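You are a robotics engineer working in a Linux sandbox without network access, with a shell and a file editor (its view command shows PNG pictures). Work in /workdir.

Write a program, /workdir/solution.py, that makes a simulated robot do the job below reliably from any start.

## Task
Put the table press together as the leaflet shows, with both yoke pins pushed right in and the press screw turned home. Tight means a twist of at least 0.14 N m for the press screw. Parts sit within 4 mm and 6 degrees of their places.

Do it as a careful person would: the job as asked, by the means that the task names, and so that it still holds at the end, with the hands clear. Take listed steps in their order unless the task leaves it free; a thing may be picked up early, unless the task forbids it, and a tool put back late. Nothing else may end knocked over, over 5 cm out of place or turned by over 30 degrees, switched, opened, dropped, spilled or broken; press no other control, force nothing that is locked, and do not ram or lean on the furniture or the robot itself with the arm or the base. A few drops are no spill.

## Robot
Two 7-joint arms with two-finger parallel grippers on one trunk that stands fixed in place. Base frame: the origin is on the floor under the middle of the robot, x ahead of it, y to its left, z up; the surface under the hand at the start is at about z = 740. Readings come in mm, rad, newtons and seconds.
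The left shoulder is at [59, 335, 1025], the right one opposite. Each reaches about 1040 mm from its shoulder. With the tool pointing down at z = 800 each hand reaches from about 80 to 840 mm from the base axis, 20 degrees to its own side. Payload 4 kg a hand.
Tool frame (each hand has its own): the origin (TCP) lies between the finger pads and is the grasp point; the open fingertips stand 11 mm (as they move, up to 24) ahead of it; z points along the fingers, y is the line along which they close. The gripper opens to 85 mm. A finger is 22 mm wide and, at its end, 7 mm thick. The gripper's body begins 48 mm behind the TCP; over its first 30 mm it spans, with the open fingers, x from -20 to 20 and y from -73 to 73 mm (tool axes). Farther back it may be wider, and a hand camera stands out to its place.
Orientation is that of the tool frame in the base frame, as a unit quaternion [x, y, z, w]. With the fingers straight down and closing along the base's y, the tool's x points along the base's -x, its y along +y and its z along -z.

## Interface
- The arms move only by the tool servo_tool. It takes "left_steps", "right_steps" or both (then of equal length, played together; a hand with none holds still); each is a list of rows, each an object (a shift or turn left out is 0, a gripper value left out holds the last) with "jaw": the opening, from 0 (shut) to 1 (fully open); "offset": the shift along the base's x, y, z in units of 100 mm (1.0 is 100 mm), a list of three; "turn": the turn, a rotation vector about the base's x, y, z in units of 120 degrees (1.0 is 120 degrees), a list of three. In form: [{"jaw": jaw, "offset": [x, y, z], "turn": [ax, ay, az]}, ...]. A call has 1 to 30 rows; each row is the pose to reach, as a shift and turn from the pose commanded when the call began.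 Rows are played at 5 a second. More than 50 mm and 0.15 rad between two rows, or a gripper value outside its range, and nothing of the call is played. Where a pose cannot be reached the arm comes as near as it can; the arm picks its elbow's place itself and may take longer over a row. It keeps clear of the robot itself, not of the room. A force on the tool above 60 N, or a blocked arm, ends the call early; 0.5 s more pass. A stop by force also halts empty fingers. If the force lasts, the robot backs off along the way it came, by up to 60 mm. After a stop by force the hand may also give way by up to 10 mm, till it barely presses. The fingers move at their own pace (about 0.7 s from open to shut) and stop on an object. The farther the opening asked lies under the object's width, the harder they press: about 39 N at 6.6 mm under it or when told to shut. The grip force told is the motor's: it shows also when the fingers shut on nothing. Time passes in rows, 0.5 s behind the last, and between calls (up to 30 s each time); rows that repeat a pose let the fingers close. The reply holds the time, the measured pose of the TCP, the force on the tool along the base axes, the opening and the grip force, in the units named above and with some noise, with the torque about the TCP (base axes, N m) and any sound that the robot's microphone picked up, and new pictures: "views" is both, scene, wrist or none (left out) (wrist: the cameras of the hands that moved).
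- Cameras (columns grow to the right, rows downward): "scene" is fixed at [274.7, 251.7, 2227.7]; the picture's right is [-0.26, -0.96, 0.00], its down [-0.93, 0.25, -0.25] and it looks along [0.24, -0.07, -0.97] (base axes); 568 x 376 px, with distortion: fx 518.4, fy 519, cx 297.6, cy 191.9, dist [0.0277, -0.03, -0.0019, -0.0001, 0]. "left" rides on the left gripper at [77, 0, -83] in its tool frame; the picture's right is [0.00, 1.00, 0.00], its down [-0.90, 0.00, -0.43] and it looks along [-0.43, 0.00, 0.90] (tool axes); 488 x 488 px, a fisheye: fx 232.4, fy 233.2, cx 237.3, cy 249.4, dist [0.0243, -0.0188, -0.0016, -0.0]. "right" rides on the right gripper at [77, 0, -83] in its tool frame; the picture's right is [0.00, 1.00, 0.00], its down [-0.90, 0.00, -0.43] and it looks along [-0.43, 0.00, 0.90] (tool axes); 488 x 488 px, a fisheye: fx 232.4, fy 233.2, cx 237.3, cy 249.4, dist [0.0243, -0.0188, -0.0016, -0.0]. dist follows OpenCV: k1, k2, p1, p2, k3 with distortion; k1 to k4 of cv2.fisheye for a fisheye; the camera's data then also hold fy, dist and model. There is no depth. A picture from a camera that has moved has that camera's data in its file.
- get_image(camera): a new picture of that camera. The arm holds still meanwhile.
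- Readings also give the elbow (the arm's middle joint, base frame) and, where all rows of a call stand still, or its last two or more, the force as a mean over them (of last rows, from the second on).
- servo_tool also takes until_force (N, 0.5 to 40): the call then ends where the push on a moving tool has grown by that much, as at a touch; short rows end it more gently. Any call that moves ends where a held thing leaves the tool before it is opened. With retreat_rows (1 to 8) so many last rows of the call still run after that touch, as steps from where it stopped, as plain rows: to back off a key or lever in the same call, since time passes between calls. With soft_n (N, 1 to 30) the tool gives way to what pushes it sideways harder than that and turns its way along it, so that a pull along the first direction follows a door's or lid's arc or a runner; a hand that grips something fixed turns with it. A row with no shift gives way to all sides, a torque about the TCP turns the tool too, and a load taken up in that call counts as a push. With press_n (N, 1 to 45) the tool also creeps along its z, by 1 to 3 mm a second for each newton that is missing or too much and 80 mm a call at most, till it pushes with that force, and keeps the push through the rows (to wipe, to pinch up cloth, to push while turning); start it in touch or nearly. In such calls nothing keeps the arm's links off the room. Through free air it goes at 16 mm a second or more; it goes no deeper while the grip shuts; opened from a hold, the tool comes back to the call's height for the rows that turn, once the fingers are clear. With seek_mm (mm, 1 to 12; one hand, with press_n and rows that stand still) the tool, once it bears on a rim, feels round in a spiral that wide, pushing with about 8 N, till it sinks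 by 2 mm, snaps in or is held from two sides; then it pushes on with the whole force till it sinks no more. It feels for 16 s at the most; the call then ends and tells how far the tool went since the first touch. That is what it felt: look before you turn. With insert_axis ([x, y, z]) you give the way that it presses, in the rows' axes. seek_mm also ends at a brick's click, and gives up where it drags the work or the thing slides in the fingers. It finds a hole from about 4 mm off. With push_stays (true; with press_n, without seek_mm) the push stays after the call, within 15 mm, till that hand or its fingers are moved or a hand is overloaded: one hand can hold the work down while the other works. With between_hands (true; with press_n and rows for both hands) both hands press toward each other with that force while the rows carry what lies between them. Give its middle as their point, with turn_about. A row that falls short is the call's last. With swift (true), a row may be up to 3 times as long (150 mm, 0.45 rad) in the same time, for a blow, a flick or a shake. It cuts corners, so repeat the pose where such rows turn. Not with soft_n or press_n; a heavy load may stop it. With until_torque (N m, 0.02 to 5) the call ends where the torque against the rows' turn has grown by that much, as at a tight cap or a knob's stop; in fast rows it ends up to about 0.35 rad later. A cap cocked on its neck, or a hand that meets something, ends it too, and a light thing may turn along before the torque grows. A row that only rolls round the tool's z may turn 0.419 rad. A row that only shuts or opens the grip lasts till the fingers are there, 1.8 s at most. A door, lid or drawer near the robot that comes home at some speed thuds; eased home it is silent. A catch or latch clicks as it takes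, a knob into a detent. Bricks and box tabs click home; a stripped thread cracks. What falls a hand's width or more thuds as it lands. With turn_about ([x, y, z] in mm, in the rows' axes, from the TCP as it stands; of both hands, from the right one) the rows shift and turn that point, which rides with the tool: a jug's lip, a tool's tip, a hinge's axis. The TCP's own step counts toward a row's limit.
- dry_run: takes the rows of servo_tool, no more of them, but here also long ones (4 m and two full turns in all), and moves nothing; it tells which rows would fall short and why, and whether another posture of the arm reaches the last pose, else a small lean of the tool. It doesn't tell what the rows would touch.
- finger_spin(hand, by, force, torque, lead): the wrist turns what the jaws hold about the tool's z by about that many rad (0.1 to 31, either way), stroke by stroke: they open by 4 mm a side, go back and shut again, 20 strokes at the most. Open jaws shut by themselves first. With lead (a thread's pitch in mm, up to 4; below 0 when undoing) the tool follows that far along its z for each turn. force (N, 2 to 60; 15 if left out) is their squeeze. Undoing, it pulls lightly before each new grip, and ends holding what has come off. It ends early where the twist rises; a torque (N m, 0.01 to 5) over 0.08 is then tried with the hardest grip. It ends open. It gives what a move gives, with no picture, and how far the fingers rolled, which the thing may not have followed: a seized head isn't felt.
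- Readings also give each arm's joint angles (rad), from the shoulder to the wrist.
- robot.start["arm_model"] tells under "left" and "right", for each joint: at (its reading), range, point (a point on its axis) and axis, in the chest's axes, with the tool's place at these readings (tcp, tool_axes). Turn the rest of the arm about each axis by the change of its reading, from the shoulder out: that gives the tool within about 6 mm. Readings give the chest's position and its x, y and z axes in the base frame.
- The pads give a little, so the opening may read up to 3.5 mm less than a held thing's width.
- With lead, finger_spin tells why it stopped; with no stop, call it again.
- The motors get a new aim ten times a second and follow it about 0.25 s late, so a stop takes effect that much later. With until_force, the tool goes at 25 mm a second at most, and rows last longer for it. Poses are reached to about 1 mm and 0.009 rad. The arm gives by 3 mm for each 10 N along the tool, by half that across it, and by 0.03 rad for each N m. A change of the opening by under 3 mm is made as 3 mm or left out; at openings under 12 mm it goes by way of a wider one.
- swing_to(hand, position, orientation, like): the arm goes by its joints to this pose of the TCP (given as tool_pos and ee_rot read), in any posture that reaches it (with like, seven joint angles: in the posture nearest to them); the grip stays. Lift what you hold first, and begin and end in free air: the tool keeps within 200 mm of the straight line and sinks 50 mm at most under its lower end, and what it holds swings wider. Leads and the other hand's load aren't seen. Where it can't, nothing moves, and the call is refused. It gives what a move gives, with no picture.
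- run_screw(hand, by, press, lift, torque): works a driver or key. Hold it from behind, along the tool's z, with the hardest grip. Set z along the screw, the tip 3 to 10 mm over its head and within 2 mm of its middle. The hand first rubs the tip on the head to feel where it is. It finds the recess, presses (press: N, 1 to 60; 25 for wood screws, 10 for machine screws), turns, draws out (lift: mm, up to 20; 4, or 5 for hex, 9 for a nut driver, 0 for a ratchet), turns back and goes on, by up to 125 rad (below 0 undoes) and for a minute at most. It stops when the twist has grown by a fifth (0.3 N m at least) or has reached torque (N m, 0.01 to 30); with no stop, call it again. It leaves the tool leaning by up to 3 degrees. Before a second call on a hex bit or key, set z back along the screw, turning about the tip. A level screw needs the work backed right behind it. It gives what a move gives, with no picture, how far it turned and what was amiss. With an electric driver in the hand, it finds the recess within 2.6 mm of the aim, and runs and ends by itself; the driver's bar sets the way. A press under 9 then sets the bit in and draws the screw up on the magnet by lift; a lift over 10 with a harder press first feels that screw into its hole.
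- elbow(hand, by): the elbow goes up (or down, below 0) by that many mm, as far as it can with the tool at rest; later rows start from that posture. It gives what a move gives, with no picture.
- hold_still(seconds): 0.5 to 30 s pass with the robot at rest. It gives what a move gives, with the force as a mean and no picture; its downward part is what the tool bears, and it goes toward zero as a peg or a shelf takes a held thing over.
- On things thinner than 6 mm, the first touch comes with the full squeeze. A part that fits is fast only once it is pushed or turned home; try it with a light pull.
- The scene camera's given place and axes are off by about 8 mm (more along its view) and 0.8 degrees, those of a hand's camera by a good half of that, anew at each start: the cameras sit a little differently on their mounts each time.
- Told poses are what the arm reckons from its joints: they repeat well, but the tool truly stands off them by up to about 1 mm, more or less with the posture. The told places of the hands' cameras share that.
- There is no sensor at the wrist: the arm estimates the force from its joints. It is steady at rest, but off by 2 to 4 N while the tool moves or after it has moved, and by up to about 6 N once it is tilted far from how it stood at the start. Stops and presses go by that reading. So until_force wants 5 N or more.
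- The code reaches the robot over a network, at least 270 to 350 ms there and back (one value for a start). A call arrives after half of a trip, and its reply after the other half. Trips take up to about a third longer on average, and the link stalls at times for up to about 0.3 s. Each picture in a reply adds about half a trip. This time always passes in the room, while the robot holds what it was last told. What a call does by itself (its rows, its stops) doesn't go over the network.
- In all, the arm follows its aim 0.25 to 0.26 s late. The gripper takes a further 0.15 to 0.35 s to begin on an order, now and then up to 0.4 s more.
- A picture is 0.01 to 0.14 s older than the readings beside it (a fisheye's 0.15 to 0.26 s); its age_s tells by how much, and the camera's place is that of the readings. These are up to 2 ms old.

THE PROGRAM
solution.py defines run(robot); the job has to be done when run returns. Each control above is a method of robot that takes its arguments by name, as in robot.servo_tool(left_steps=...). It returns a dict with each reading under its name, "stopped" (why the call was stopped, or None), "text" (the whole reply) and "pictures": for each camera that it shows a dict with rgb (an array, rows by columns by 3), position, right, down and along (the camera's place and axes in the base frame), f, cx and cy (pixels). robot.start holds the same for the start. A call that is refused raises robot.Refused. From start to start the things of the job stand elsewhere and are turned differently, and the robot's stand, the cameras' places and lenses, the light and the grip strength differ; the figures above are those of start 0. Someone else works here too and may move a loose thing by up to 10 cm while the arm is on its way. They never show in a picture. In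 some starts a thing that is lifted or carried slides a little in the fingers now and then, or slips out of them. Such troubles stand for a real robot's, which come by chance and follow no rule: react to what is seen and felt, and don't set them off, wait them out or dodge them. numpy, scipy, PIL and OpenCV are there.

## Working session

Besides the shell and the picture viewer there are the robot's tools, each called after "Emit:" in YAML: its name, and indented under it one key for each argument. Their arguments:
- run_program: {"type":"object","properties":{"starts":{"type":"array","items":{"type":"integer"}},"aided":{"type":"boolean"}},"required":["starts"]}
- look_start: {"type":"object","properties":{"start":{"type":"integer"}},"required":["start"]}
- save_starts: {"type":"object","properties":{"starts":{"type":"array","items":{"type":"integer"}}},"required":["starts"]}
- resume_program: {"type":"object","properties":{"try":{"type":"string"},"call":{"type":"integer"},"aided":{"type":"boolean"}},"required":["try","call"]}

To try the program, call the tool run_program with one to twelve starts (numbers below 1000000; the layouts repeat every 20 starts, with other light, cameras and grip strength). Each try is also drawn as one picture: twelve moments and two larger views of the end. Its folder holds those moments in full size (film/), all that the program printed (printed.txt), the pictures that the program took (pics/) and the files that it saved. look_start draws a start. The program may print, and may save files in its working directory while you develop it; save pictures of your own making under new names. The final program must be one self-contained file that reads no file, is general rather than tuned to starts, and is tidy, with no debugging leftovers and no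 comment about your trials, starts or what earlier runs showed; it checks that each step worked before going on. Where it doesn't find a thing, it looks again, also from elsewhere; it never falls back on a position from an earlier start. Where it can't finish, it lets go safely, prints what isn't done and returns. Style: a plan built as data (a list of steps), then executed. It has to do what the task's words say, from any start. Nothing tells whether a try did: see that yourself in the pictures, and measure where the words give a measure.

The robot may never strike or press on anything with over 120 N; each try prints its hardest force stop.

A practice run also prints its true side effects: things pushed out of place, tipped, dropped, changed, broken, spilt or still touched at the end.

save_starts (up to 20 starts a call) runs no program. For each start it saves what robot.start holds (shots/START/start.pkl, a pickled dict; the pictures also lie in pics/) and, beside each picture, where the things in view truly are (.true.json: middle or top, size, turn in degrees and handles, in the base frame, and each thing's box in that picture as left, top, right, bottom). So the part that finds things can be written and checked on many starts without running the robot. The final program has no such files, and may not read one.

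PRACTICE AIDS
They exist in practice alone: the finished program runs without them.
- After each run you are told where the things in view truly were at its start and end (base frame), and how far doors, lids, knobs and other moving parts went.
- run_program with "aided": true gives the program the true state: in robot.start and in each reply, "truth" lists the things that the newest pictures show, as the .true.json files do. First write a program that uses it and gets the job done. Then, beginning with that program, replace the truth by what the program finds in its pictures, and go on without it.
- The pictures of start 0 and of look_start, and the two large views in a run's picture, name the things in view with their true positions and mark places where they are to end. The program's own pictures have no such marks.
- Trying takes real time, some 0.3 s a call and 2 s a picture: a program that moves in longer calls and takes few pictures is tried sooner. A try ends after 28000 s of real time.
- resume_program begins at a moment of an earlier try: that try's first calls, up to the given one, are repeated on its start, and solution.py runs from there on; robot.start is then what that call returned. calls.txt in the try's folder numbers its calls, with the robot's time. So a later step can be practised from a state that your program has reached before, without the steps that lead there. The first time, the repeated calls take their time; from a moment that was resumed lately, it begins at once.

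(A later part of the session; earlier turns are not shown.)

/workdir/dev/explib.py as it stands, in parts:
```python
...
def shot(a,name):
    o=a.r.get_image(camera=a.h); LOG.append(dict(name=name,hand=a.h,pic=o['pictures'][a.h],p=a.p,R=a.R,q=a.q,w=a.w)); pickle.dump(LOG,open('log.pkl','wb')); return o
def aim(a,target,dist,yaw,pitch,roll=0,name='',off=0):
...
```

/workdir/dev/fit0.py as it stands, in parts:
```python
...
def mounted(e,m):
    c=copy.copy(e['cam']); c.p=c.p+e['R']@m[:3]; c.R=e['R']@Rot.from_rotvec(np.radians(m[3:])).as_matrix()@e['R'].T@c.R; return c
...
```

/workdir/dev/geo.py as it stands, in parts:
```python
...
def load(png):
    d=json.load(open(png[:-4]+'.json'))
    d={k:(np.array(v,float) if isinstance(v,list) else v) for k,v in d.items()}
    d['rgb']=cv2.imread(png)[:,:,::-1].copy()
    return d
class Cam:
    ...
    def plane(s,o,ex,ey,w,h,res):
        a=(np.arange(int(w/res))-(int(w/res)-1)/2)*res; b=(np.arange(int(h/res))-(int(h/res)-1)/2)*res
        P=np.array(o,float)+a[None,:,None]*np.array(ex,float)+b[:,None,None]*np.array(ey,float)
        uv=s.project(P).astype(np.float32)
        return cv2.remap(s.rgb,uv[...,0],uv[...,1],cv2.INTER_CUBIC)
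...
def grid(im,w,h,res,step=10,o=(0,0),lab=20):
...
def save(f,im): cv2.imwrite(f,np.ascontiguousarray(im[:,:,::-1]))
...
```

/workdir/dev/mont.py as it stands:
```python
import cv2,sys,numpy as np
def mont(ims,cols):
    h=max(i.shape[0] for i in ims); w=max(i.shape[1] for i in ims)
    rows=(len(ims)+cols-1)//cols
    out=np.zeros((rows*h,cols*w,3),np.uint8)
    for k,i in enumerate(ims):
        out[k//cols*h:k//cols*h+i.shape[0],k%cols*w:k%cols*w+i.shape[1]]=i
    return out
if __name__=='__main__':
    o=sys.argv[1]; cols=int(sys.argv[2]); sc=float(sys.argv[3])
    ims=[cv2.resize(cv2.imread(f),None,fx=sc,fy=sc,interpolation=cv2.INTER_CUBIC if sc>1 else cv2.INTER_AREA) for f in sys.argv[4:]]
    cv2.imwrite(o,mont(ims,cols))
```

Emit:
run_program:
  starts: [2]

```text
start 2: the program ran to its end; ended at 150 s after 80 calls; force stops 0; side effects: none; picture: runs/005_start2/film.png
truly, at the start (base frame, mm): oak stave middle [405.0, 286.0, 796.0], turned -104.0 degrees; oak stave middle [446.0, 276.0, 796.0], turned -104.0 degrees; oak stave middle [487.0, 266.0, 796.0], turned -104.0 degrees; oak stave middle [528.0, 256.0, 796.0], turned -104.0 degrees; oak stave middle [568.0, 246.0, 796.0], turned -104.0 degrees; oak stave middle [609.0, 236.0, 796.0], turned -104.0 degrees; oak stave middle [371.0, -157.0, 796.0], turned -82.0 degrees; oak stave middle [413.0, -152.0, 796.0], turned -82.0 degrees; oak stave middle [454.0, -146.0, 796.0], turned -82.0 degrees; oak stave middle [496.0, -140.0, 796.0], turned -82.0 degrees; oak stave middle [537.0, -135.0, 796.0], turned -82.0 degrees; oak stave middle [579.0, -129.0, 796.0], turned -82.0 degrees; yoke pin middle [401.0, -228.0, 758.0], turned -90.0 degrees; yoke pin middle [401.0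, -272.0, 758.0], turned -90.0 degrees; top hoop middle [385.0, 471.0, 749.0], turned -102.0 degrees; pressing plate middle [612.0, 472.0, 787.0], turned 132.0 degrees
truly, at the end (base frame, mm): oak stave middle [405.0, 286.0, 796.0], turned -104.0 degrees; oak stave middle [446.0, 276.0, 796.0], turned -104.0 degrees; oak stave middle [487.0, 266.0, 796.0], turned -104.0 degrees; oak stave middle [528.0, 256.0, 796.0], turned -104.0 degrees; oak stave middle [568.0, 246.0, 796.0], turned -104.0 degrees; oak stave middle [609.0, 236.0, 796.0], turned -104.0 degrees; oak stave middle [371.0, -157.0, 796.0], turned -82.0 degrees; oak stave middle [413.0, -152.0, 796.0], turned -82.0 degrees; oak stave middle [454.0, -146.0, 796.0], turned -82.0 degrees; oak stave middle [496.0, -140.0, 796.0], turned -82.0 degrees; oak stave middle [537.0, -135.0, 796.0], turned -82.0 degrees; oak stave middle [579.0, -129.0, 796.0], turned -82.0 degrees; yoke pin middle [401.0, -228.0, 758.0], turned -90.0 degrees; yoke pin middle [401.0, -272.0, 758.0], turned -90.0 degrees; top hoop middle [385.0, 471.0, 749.0], turned -102.0 degrees; pressing plate middle [612.0, 472.0, 787.0], turned 132.0 degrees
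!! right stopped None err 11.4 10.5 want [ 711.8 -198.6  809.5] at [ 700.6 -198.3  811.3] [ 0.175  1.447 -0.48   0.037  0.428  1.909  1.365]
!! right stopped None err 4.3 5.0 want [ 373.9 -250.   805.9] at [ 378.1 -250.4  806.8] [-0.105  0.511 -0.597  2.532  1.948  0.436  0.848]
!! left stopped None err 42.6 85.5 want [331.8 471.  805.7] at [370.1 471.3 824.4] [-1.093  1.059 -1.497  2.531  1.691  1.377  0.124]
```

```bash
cd /workdir; cat > dev/ld.py <<'E'
from fit0 import *
from mont import mont
MM={'left':np.array([1.35,2.66,2.0,-0.04,0.03,-0.02]),'right':np.array([4.5,-1.75,1.4,0.06,-0.63,0.28])}
log=pickle.load(open('/workdir/runs/005_start2/log.pkl','rb'))
for e in log: e['cam']=Cam(e['pic']); e['c']=mounted(e,MM[e['hand']])
def by(n): return [e['c'] for e in log if e['name']==n]
def look(c,P,size,res):
    P=np.array(P,float); a=(P-c.p)/np.linalg.norm(P-c.p); ex=c.R[:,0]-a*(a@c.R[:,0]); ex/=np.linalg.norm(ex)
    return c.plane(P,ex,np.cross(a,ex),size,size,res)
E
python3 - <<'E'
import sys; sys.path.insert(0,'dev')
from ld import *
save('v/a.png',mont([grid(c.plane([680,-208,750],[0,1,0],[1,0,0],110,110,.2),110,110,.2,o=(-208,680),lab=20) for c in by('screw')],3))
E
```

```text
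(no output)
```

View /workdir/v/a.png

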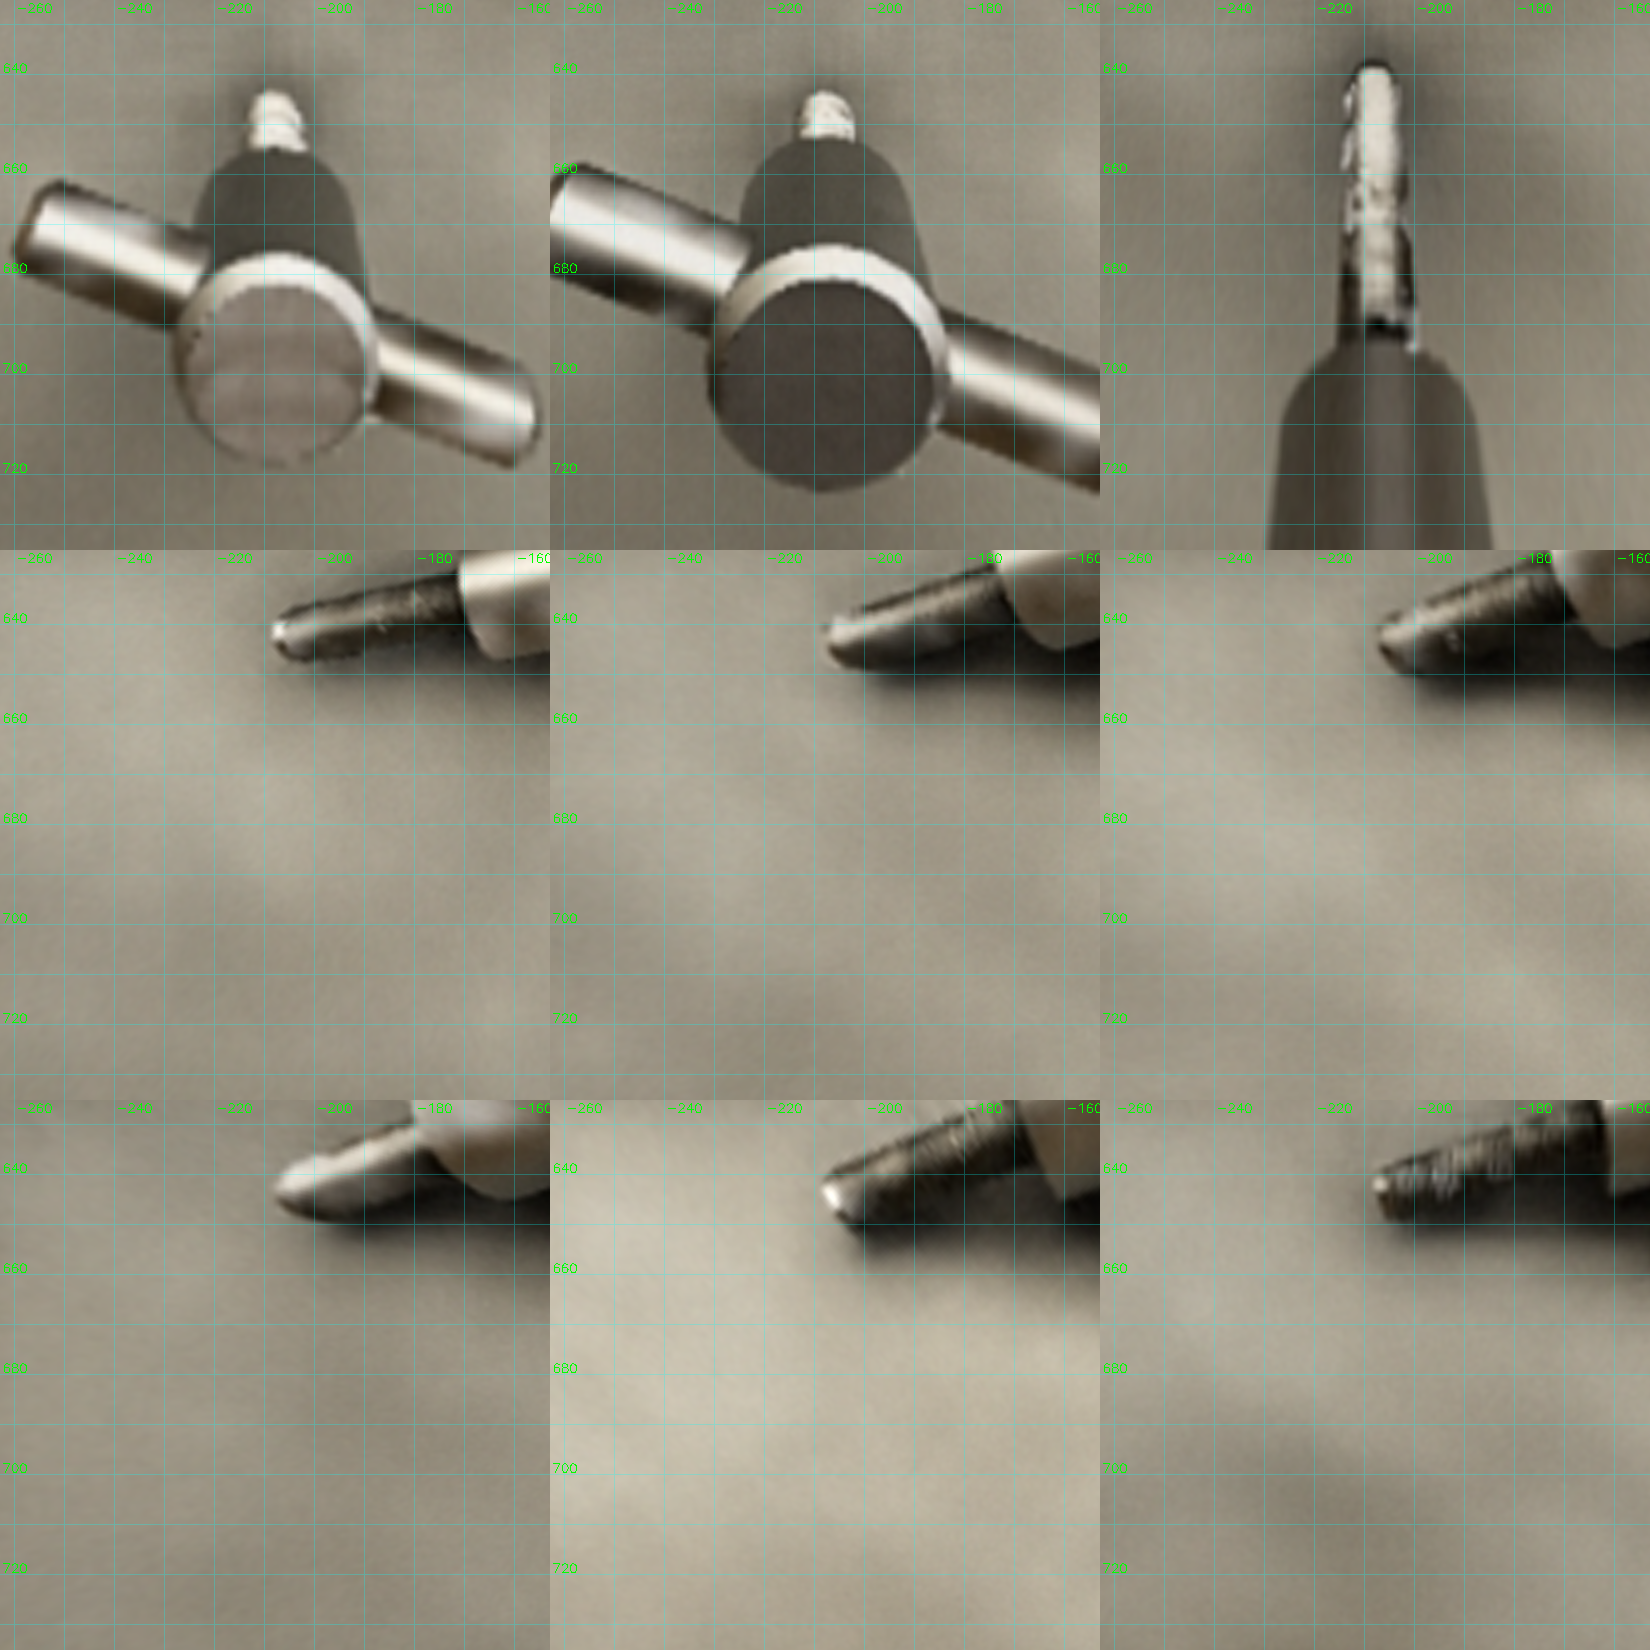

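```bash
cd /workdir; python3 - <<'E'
import sys; sys.path.insert(0,'dev')
from ld import *
C=by('screw')
for c in C: print(c.p.round())
ims=[cv2.resize(c.rgb[90:390,90:390],None,fx=2,fy=2,interpolation=cv2.INTER_CUBIC) for c in C]
save('v/a.png',mont(ims,3))
E
```

```text
[ 579. -209.  922.]
[ 600. -209.  888.]
[ 542. -210.  845.]
[ 620. -144.  896.]
[ 684. -117.  897.]
[ 720. -116.  891.]
[683. -83. 870.]
[ 748. -142.  898.]
[ 721. -207.  920.]
```

View /workdir/v/a.png

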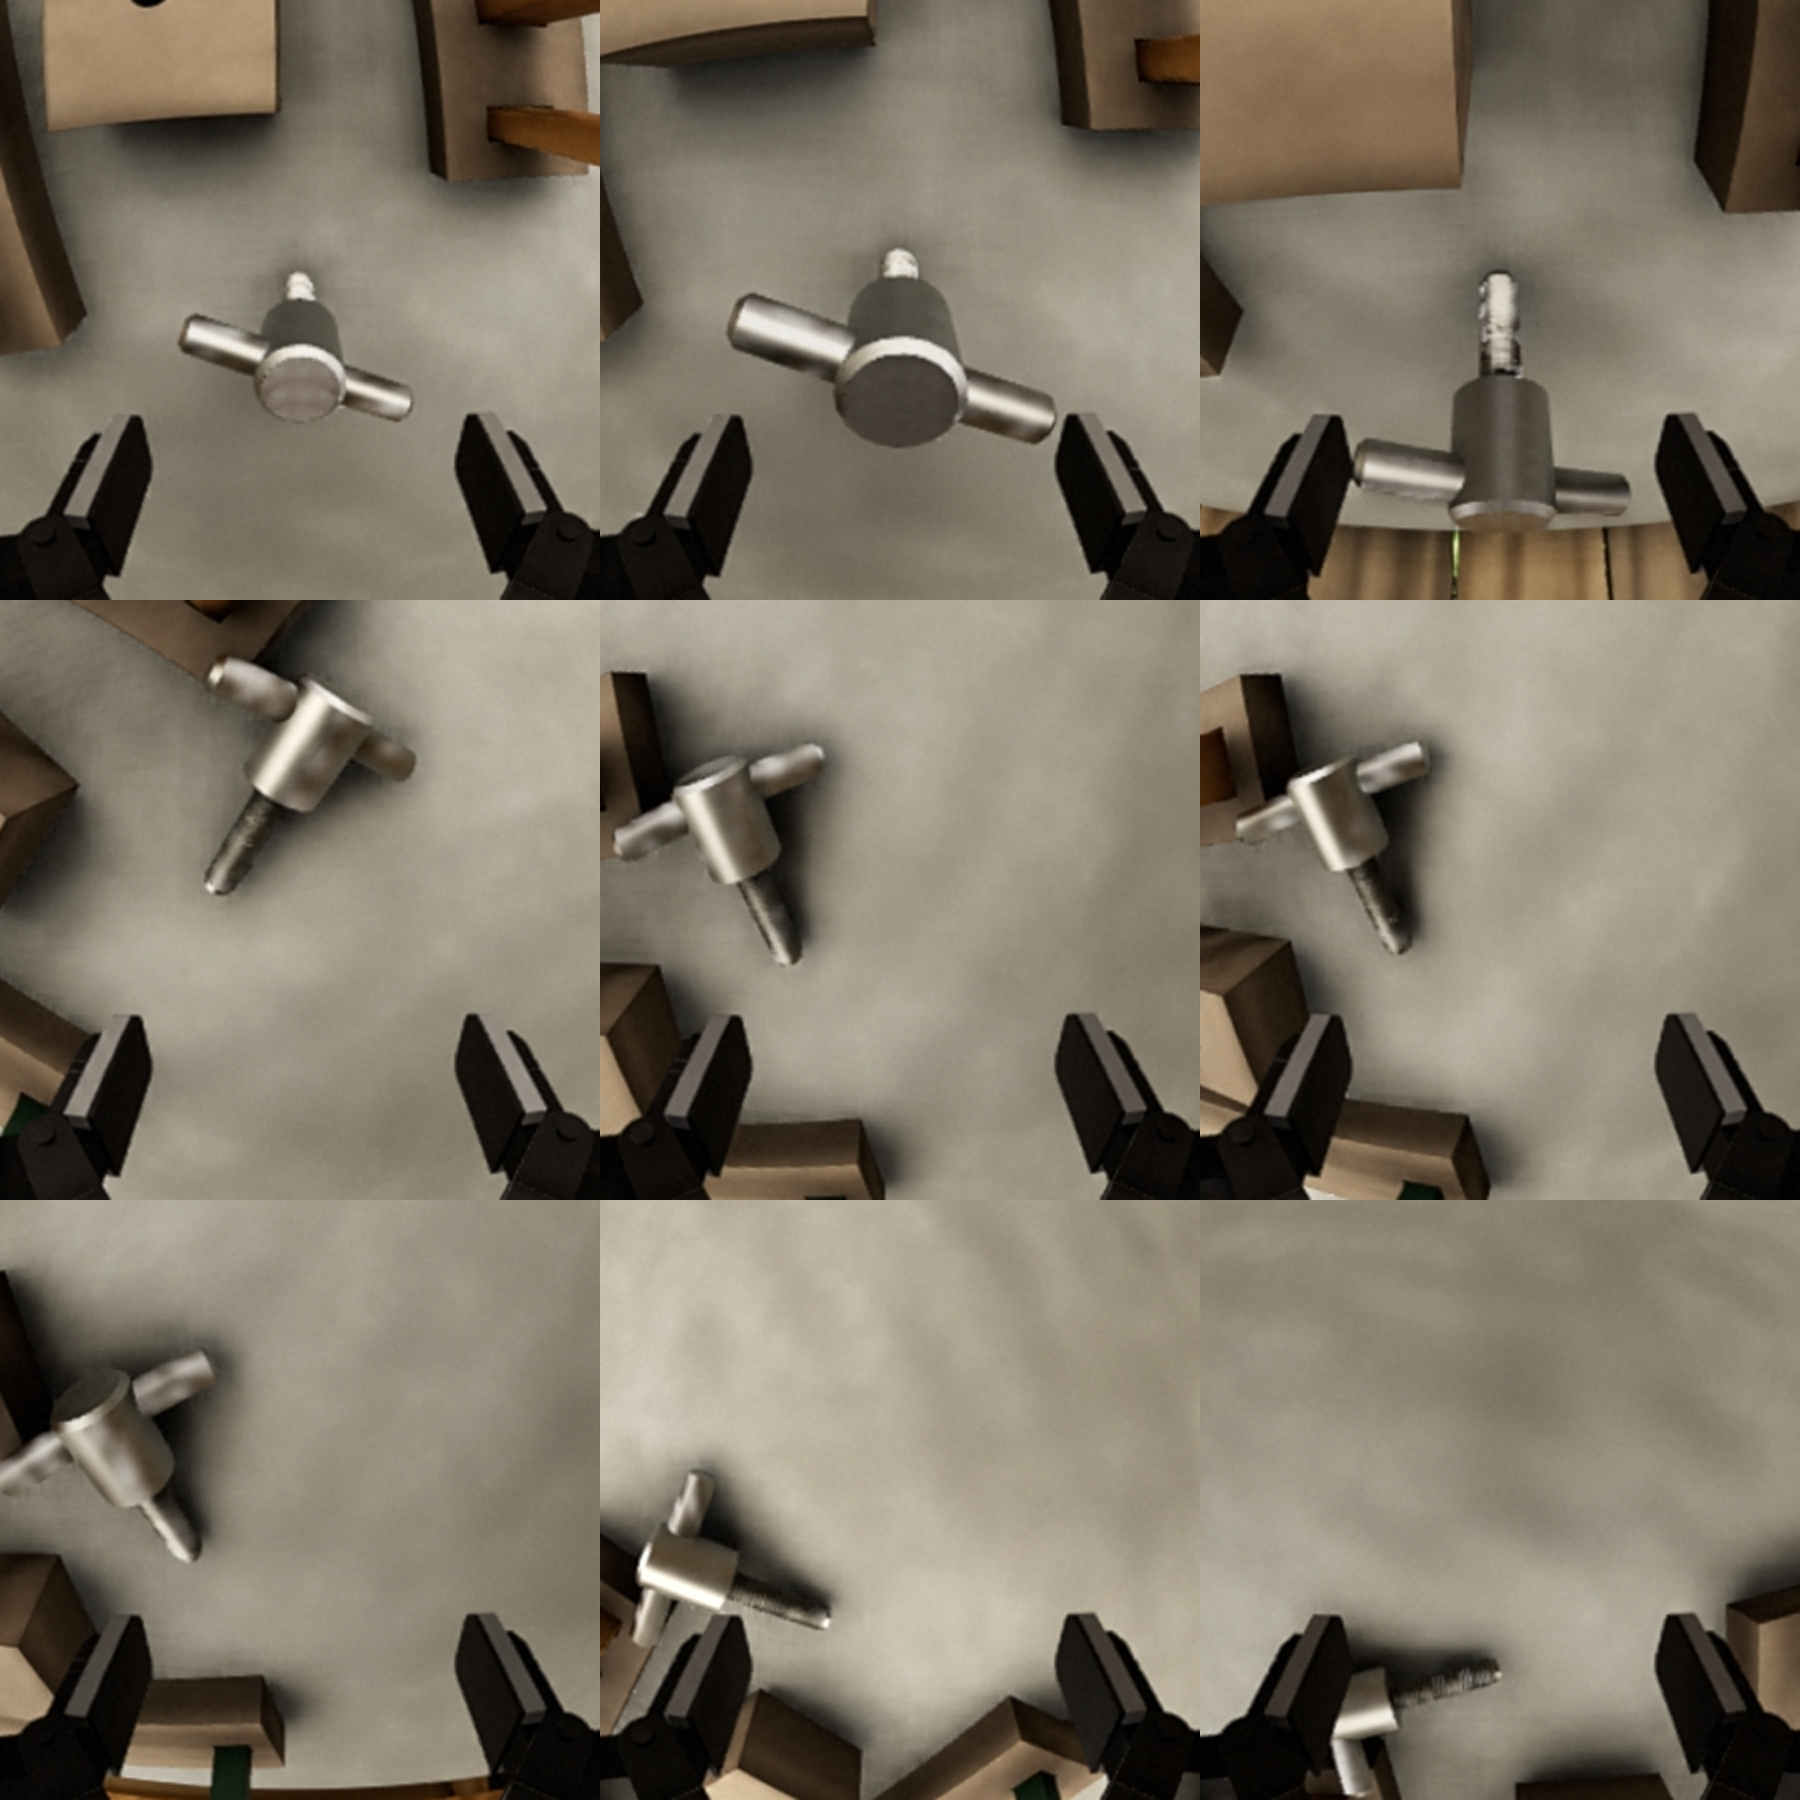

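```bash
cd /workdir; python3 - <<'E'
import sys; sys.path.insert(0,'dev')
from ld import *
C=by('screw')
def P(x,y): return np.array([(x%600+.5)/2-.5+90,(y%600+.5)/2-.5+90])
def t(name,**k):
    p,r=tri([C[int(a[1:])] for a in k],[P(*v) for v in k.values()]); print(name,p.round(1),r); return p
t('top',i0=(301,389),i1=(901,400),i2=(1503,521))
a=t('tip',i3=(218,888),i4=(791,958),i5=(1399,946),i6=(190,1554),i7=(828,1615),i8=(1498,1668))
b=t('top',i3=(337,702),i4=(708,775),i6=(92,1398))
print(np.linalg.norm(a-b))
ims=[grid(C[2].plane([641.5,-208,780],[0,1,0],[0,0,-1],100,100,.12),100,100,.12,o=(-208,-780),step=5,lab=10)]
ax=(b-a)/np.linalg.norm(b-a); s=np.cross([0,0,1],ax); s/=np.linalg.norm(s)
ims.append(grid(C[3].plane(a+ax*40,s,-ax,100,100,.12),100,100,.12,o=(0,-40),step=5,lab=10))
save('v/a.png',mont(ims,2))
ims=[cv2.resize(c.rgb[70:410,40:440],None,fx=1.5,fy=1.5,interpolation=cv2.INTER_CUBIC) for c in by('yoke')+by('yoke side')+by('pins')[2:]]
save('v/b.png',gam(mont(ims,3)))
E
```

```text
top [ 651.9 -208.   817. ] [array([ 0.1, -0.6]), array([0.2, 0.9]), array([-0.3, -0. ])]
tip [ 643.5 -206.8  746.1] [array([-0.2, -0.7]), array([-0. , -0.2]), array([1.1, 1. ]), array([ 0.5, -0.8]), array([-1. ,  1.6]), array([-0.3, -0.7])]
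top [ 627.1 -134.8  760.2] [array([ 0.1, -0.9]), array([1.3, 0.3]), array([-0.8,  0.5])]
75.2238385796947
```

View /workdir/v/a.png

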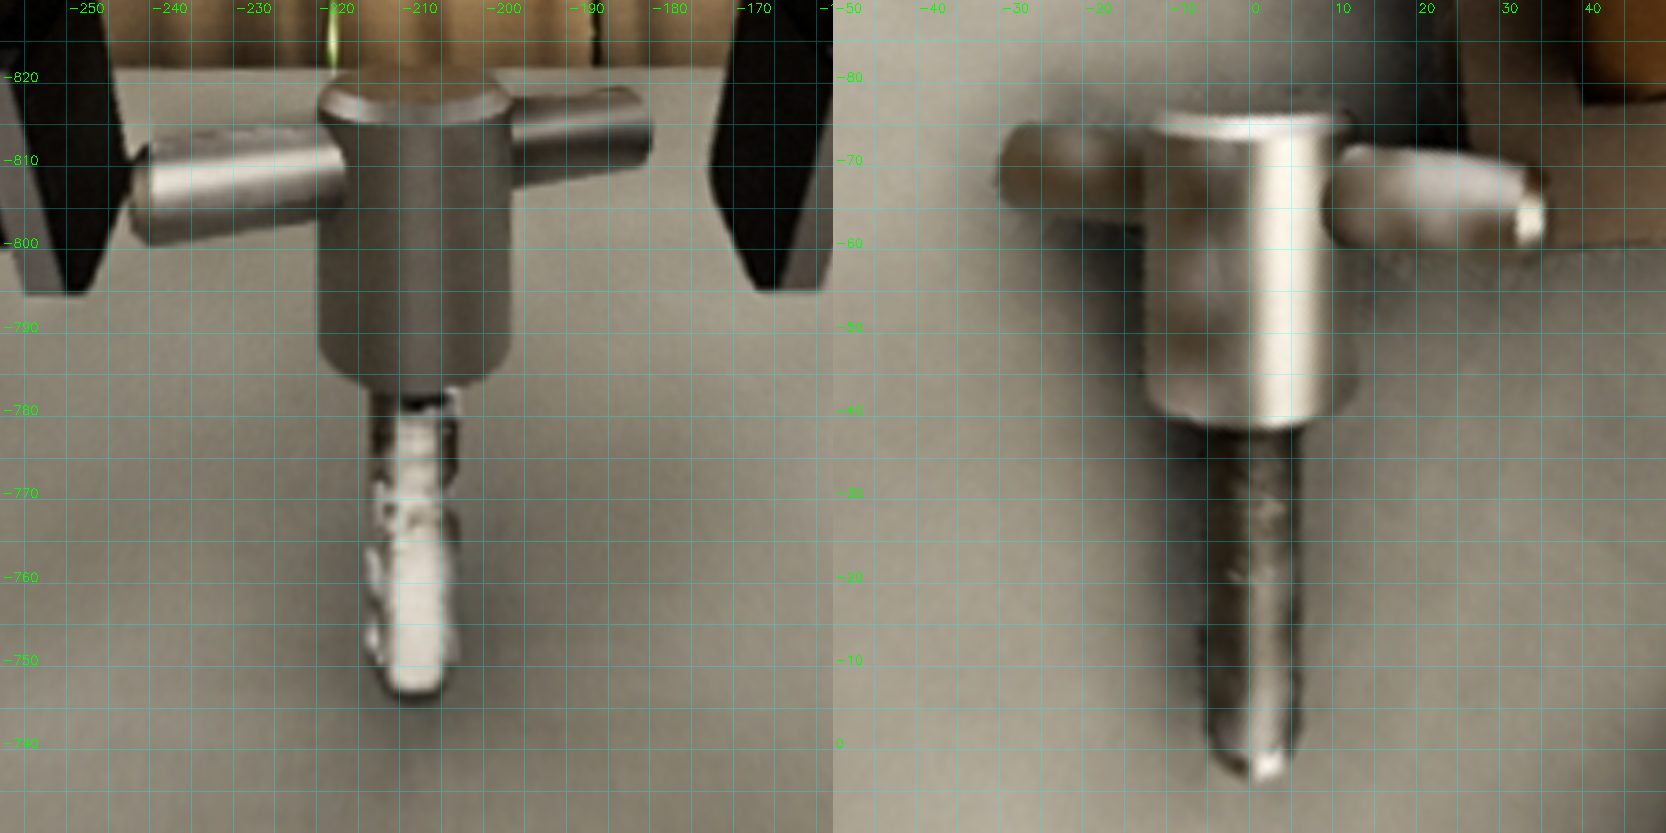

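View /workdir/v/b.png

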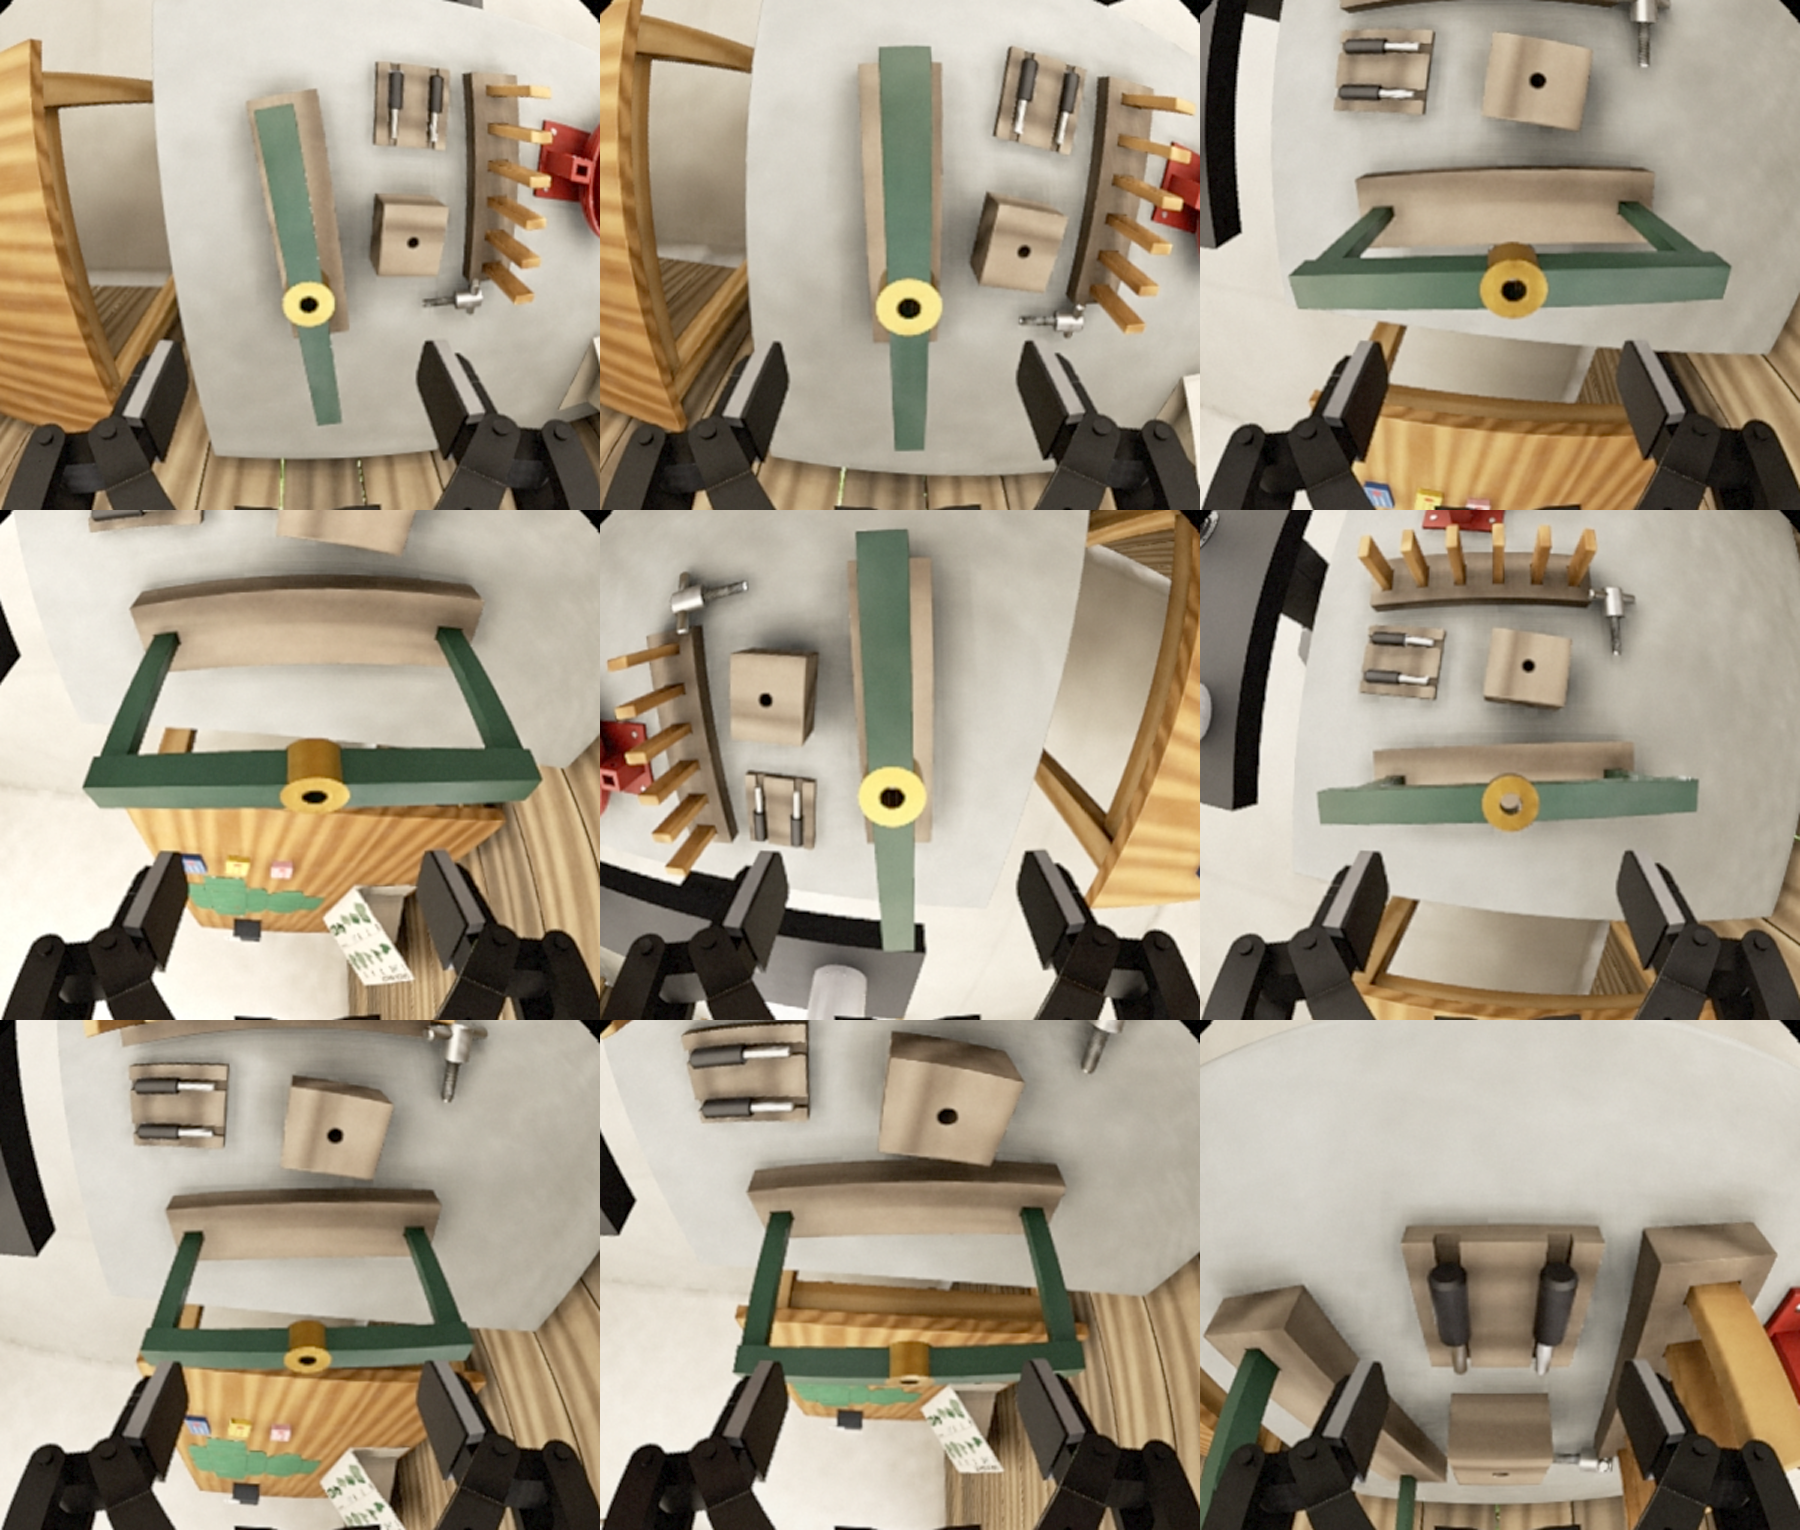

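```bash
cd /workdir; python3 - <<'E'
import sys; sys.path.insert(0,'dev')
from ld import *
C=by('yoke')+by('yoke side')+by('pins')[2:]
def P(x,y): return np.array([(x%600+.5)/1.5-.5+40,(y%510+.5)/1.5-.5+70])
def t(name,**k):
    p,r=tri([C[int(a[1:])] for a in k],[P(*v) for v in k.values()]); print(name,p.round(1),np.abs(r).max()); return p
n=t('nut',i0=(309,304),i1=(909,308),i2=(1514,290),i3=(314,797),i4=(892,797),i5=(1511,802),i6=(307,1360))
a=t('c1',i0=(254,109),i1=(879,46),i2=(1298,310),i3=(98,807),i4=(914,950),i5=(1320,823))
b=t('c2',i0=(293,103),i1=(931,46),i2=(1290,275),i3=(85,787),i4=(884,950),i5=(1317,791))
c=t('c3',i0=(317,425),i1=(896,450),i2=(1724,298),i3=(529,800),i4=(908,530),i5=(1696,810))
d=t('c4',i0=(341,422),i1=(923,450),i2=(1730,266),i3=(541,778),i4=(857,531),i5=(1698,779))
t('block',i0=(413,242),i1=(1023,251),i2=(1537,80),i4=(765,700),i5=(1528,665),i6=(335,1135),i7=(947,1116))
u=(c+d-a-b)/2; print(np.linalg.norm(u),np.linalg.norm(a-b),(a+b+c+d)/4); u[2]=0; u/=np.linalg.norm(u); v=np.cross([0,0,1],u)
o=np.r_[n[:2],850]
ims=[grid(gam(C[7].plane(o+v*6,u,[0,0,-1],300,240,.2)),300,240,.2,o=(0,-850),step=10,lab=20)]
save('v/a.png',mont(ims,1))
C=by('pins')
ims=[grid(gam(C[1].plane([401,-250,758],[0,1,0],[1,0,0],100,100,.15)),100,100,.15,o=(-250,401),step=5,lab=10)]
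C=by('yoke')
ims+=[grid(gam(C[5].plane(n,u,v,100,100,.15)),100,100,.15,o=(0,0),step=5,lab=10)]
C=by('hoop')
ims+=[grid(gam(C[1].plane([385,471,759],[0,1,0],[1,0,0],180,180,.27)),180,180,.27,o=(0,0),step=10,lab=20)]
C=by('plate')
ims+=[grid(gam(C[3].plane([612,472,790],[0,1,0],[0,0,-1],140,140,.21)),140,140,.21,o=(0,-790),step=10,lab=20)]
save('v/b.png',mont(ims,2))
E
```

```text
nut [ 533.1 -363.5  921.8] 1.0
c1 [ 411.1 -394.9  921.6] 1.1
c2 [ 408.4 -373.7  921.1] 1.8
c3 [ 658.5 -353.2  921.7] 2.6
c4 [ 654.9 -333.   921.1] 0.7
block [ 540.2 -249.9  789.8] 0.7
250.33727290899765 21.383349091049 [ 533.22 -363.69  921.4 ]
```

View /workdir/v/a.png

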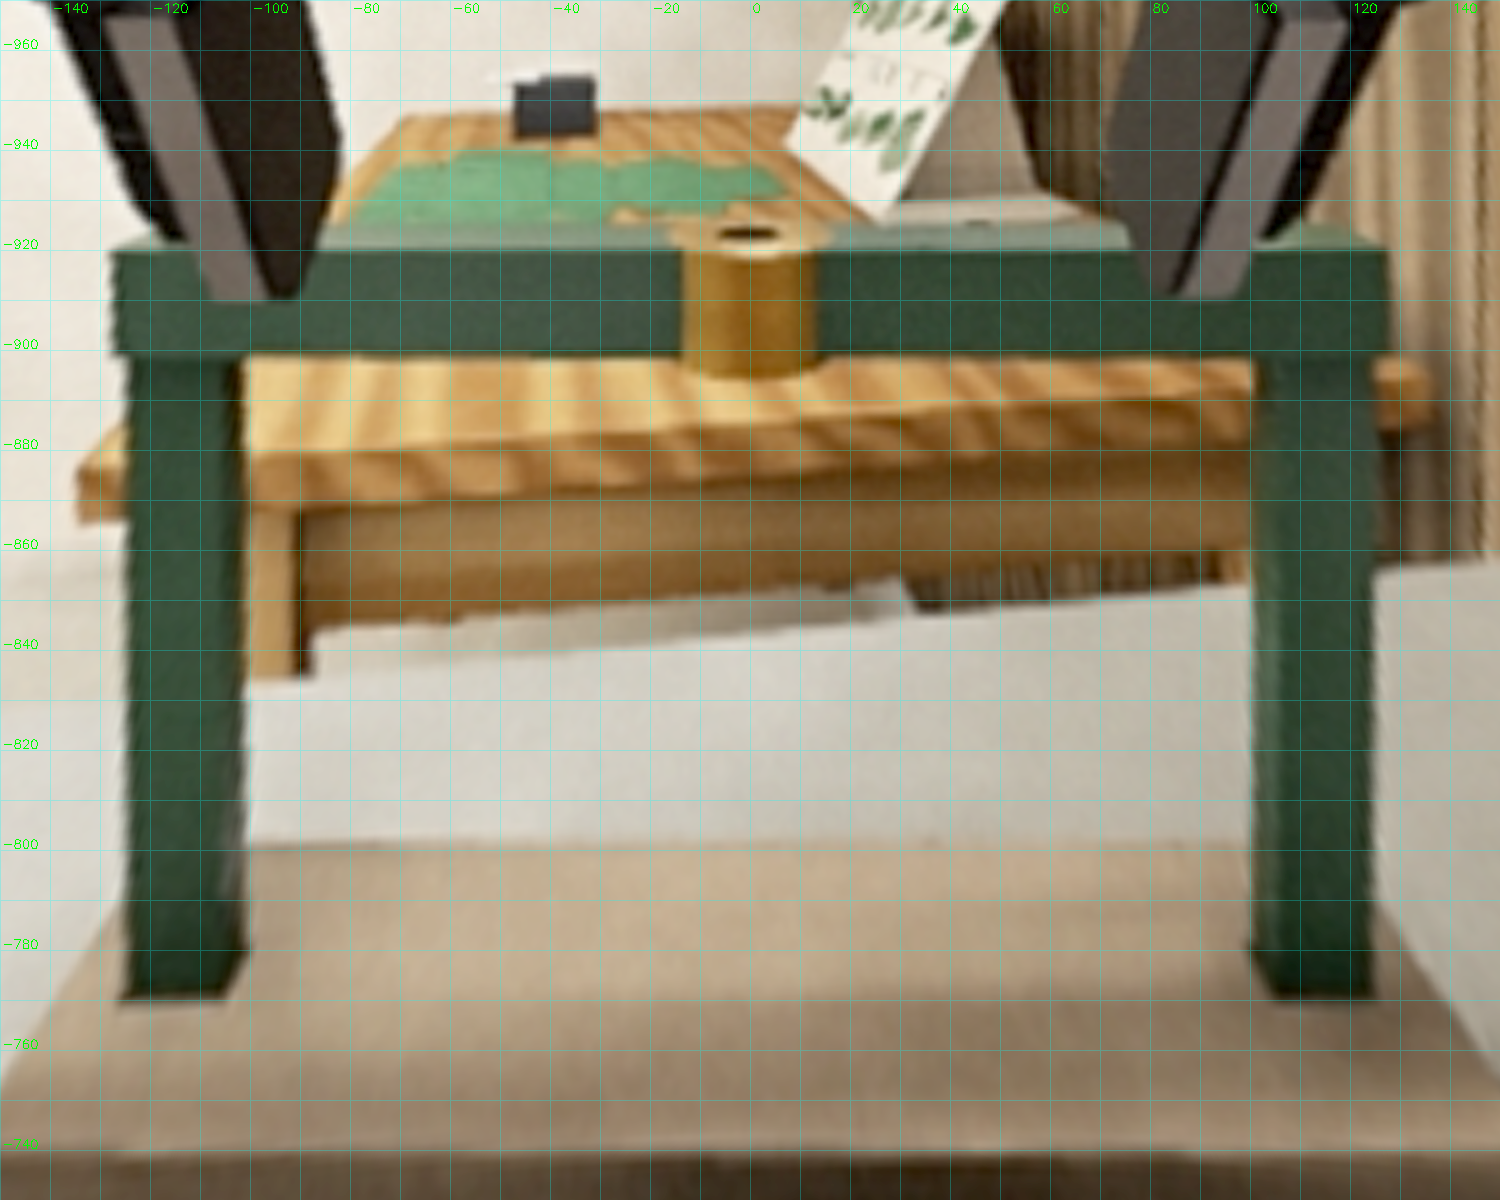

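View /workdir/v/b.png

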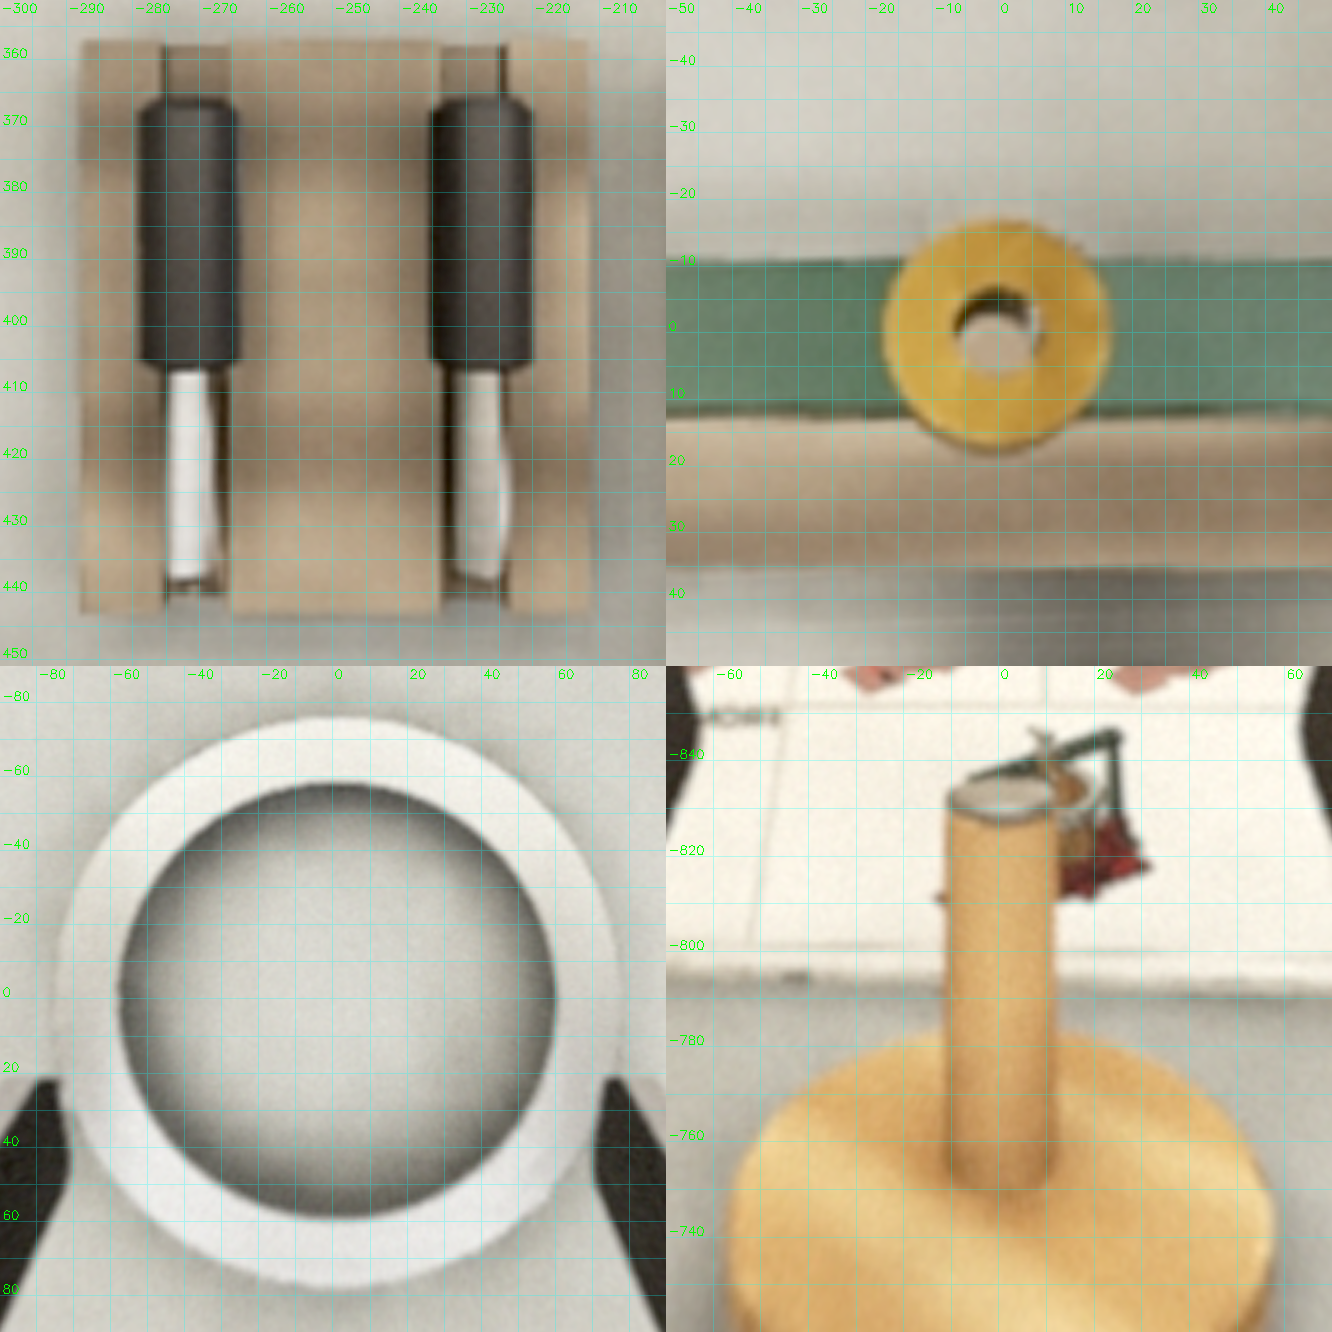

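```bash
cd /workdir; python3 - <<'E'
import sys; sys.path.insert(0,'dev')
from ld import *
ims=[cv2.resize(c.rgb[90:390,60:420],None,fx=2.2,fy=2.2,interpolation=cv2.INTER_CUBIC) for c in by('rack')]
save('v/a.png',mont(ims,2))
ims=[]
for s in range(20):
    S=pickle.load(open(f'shots/{s}/start.pkl','rb'))
    c=Cam(S['pictures']['right'])
    im=grid(c.plane([600,-150,770],[0,1,0],[1,0,0],520,480,1.4),520,480,1.4,o=(-150,600),step=100,lab=100); cv2.putText(im,str(s),(5,335),0,.8,(255,255,0),2); ims.append(im)
save('v/b.png',mont(ims,5))
E
```

```text
(no output)
```

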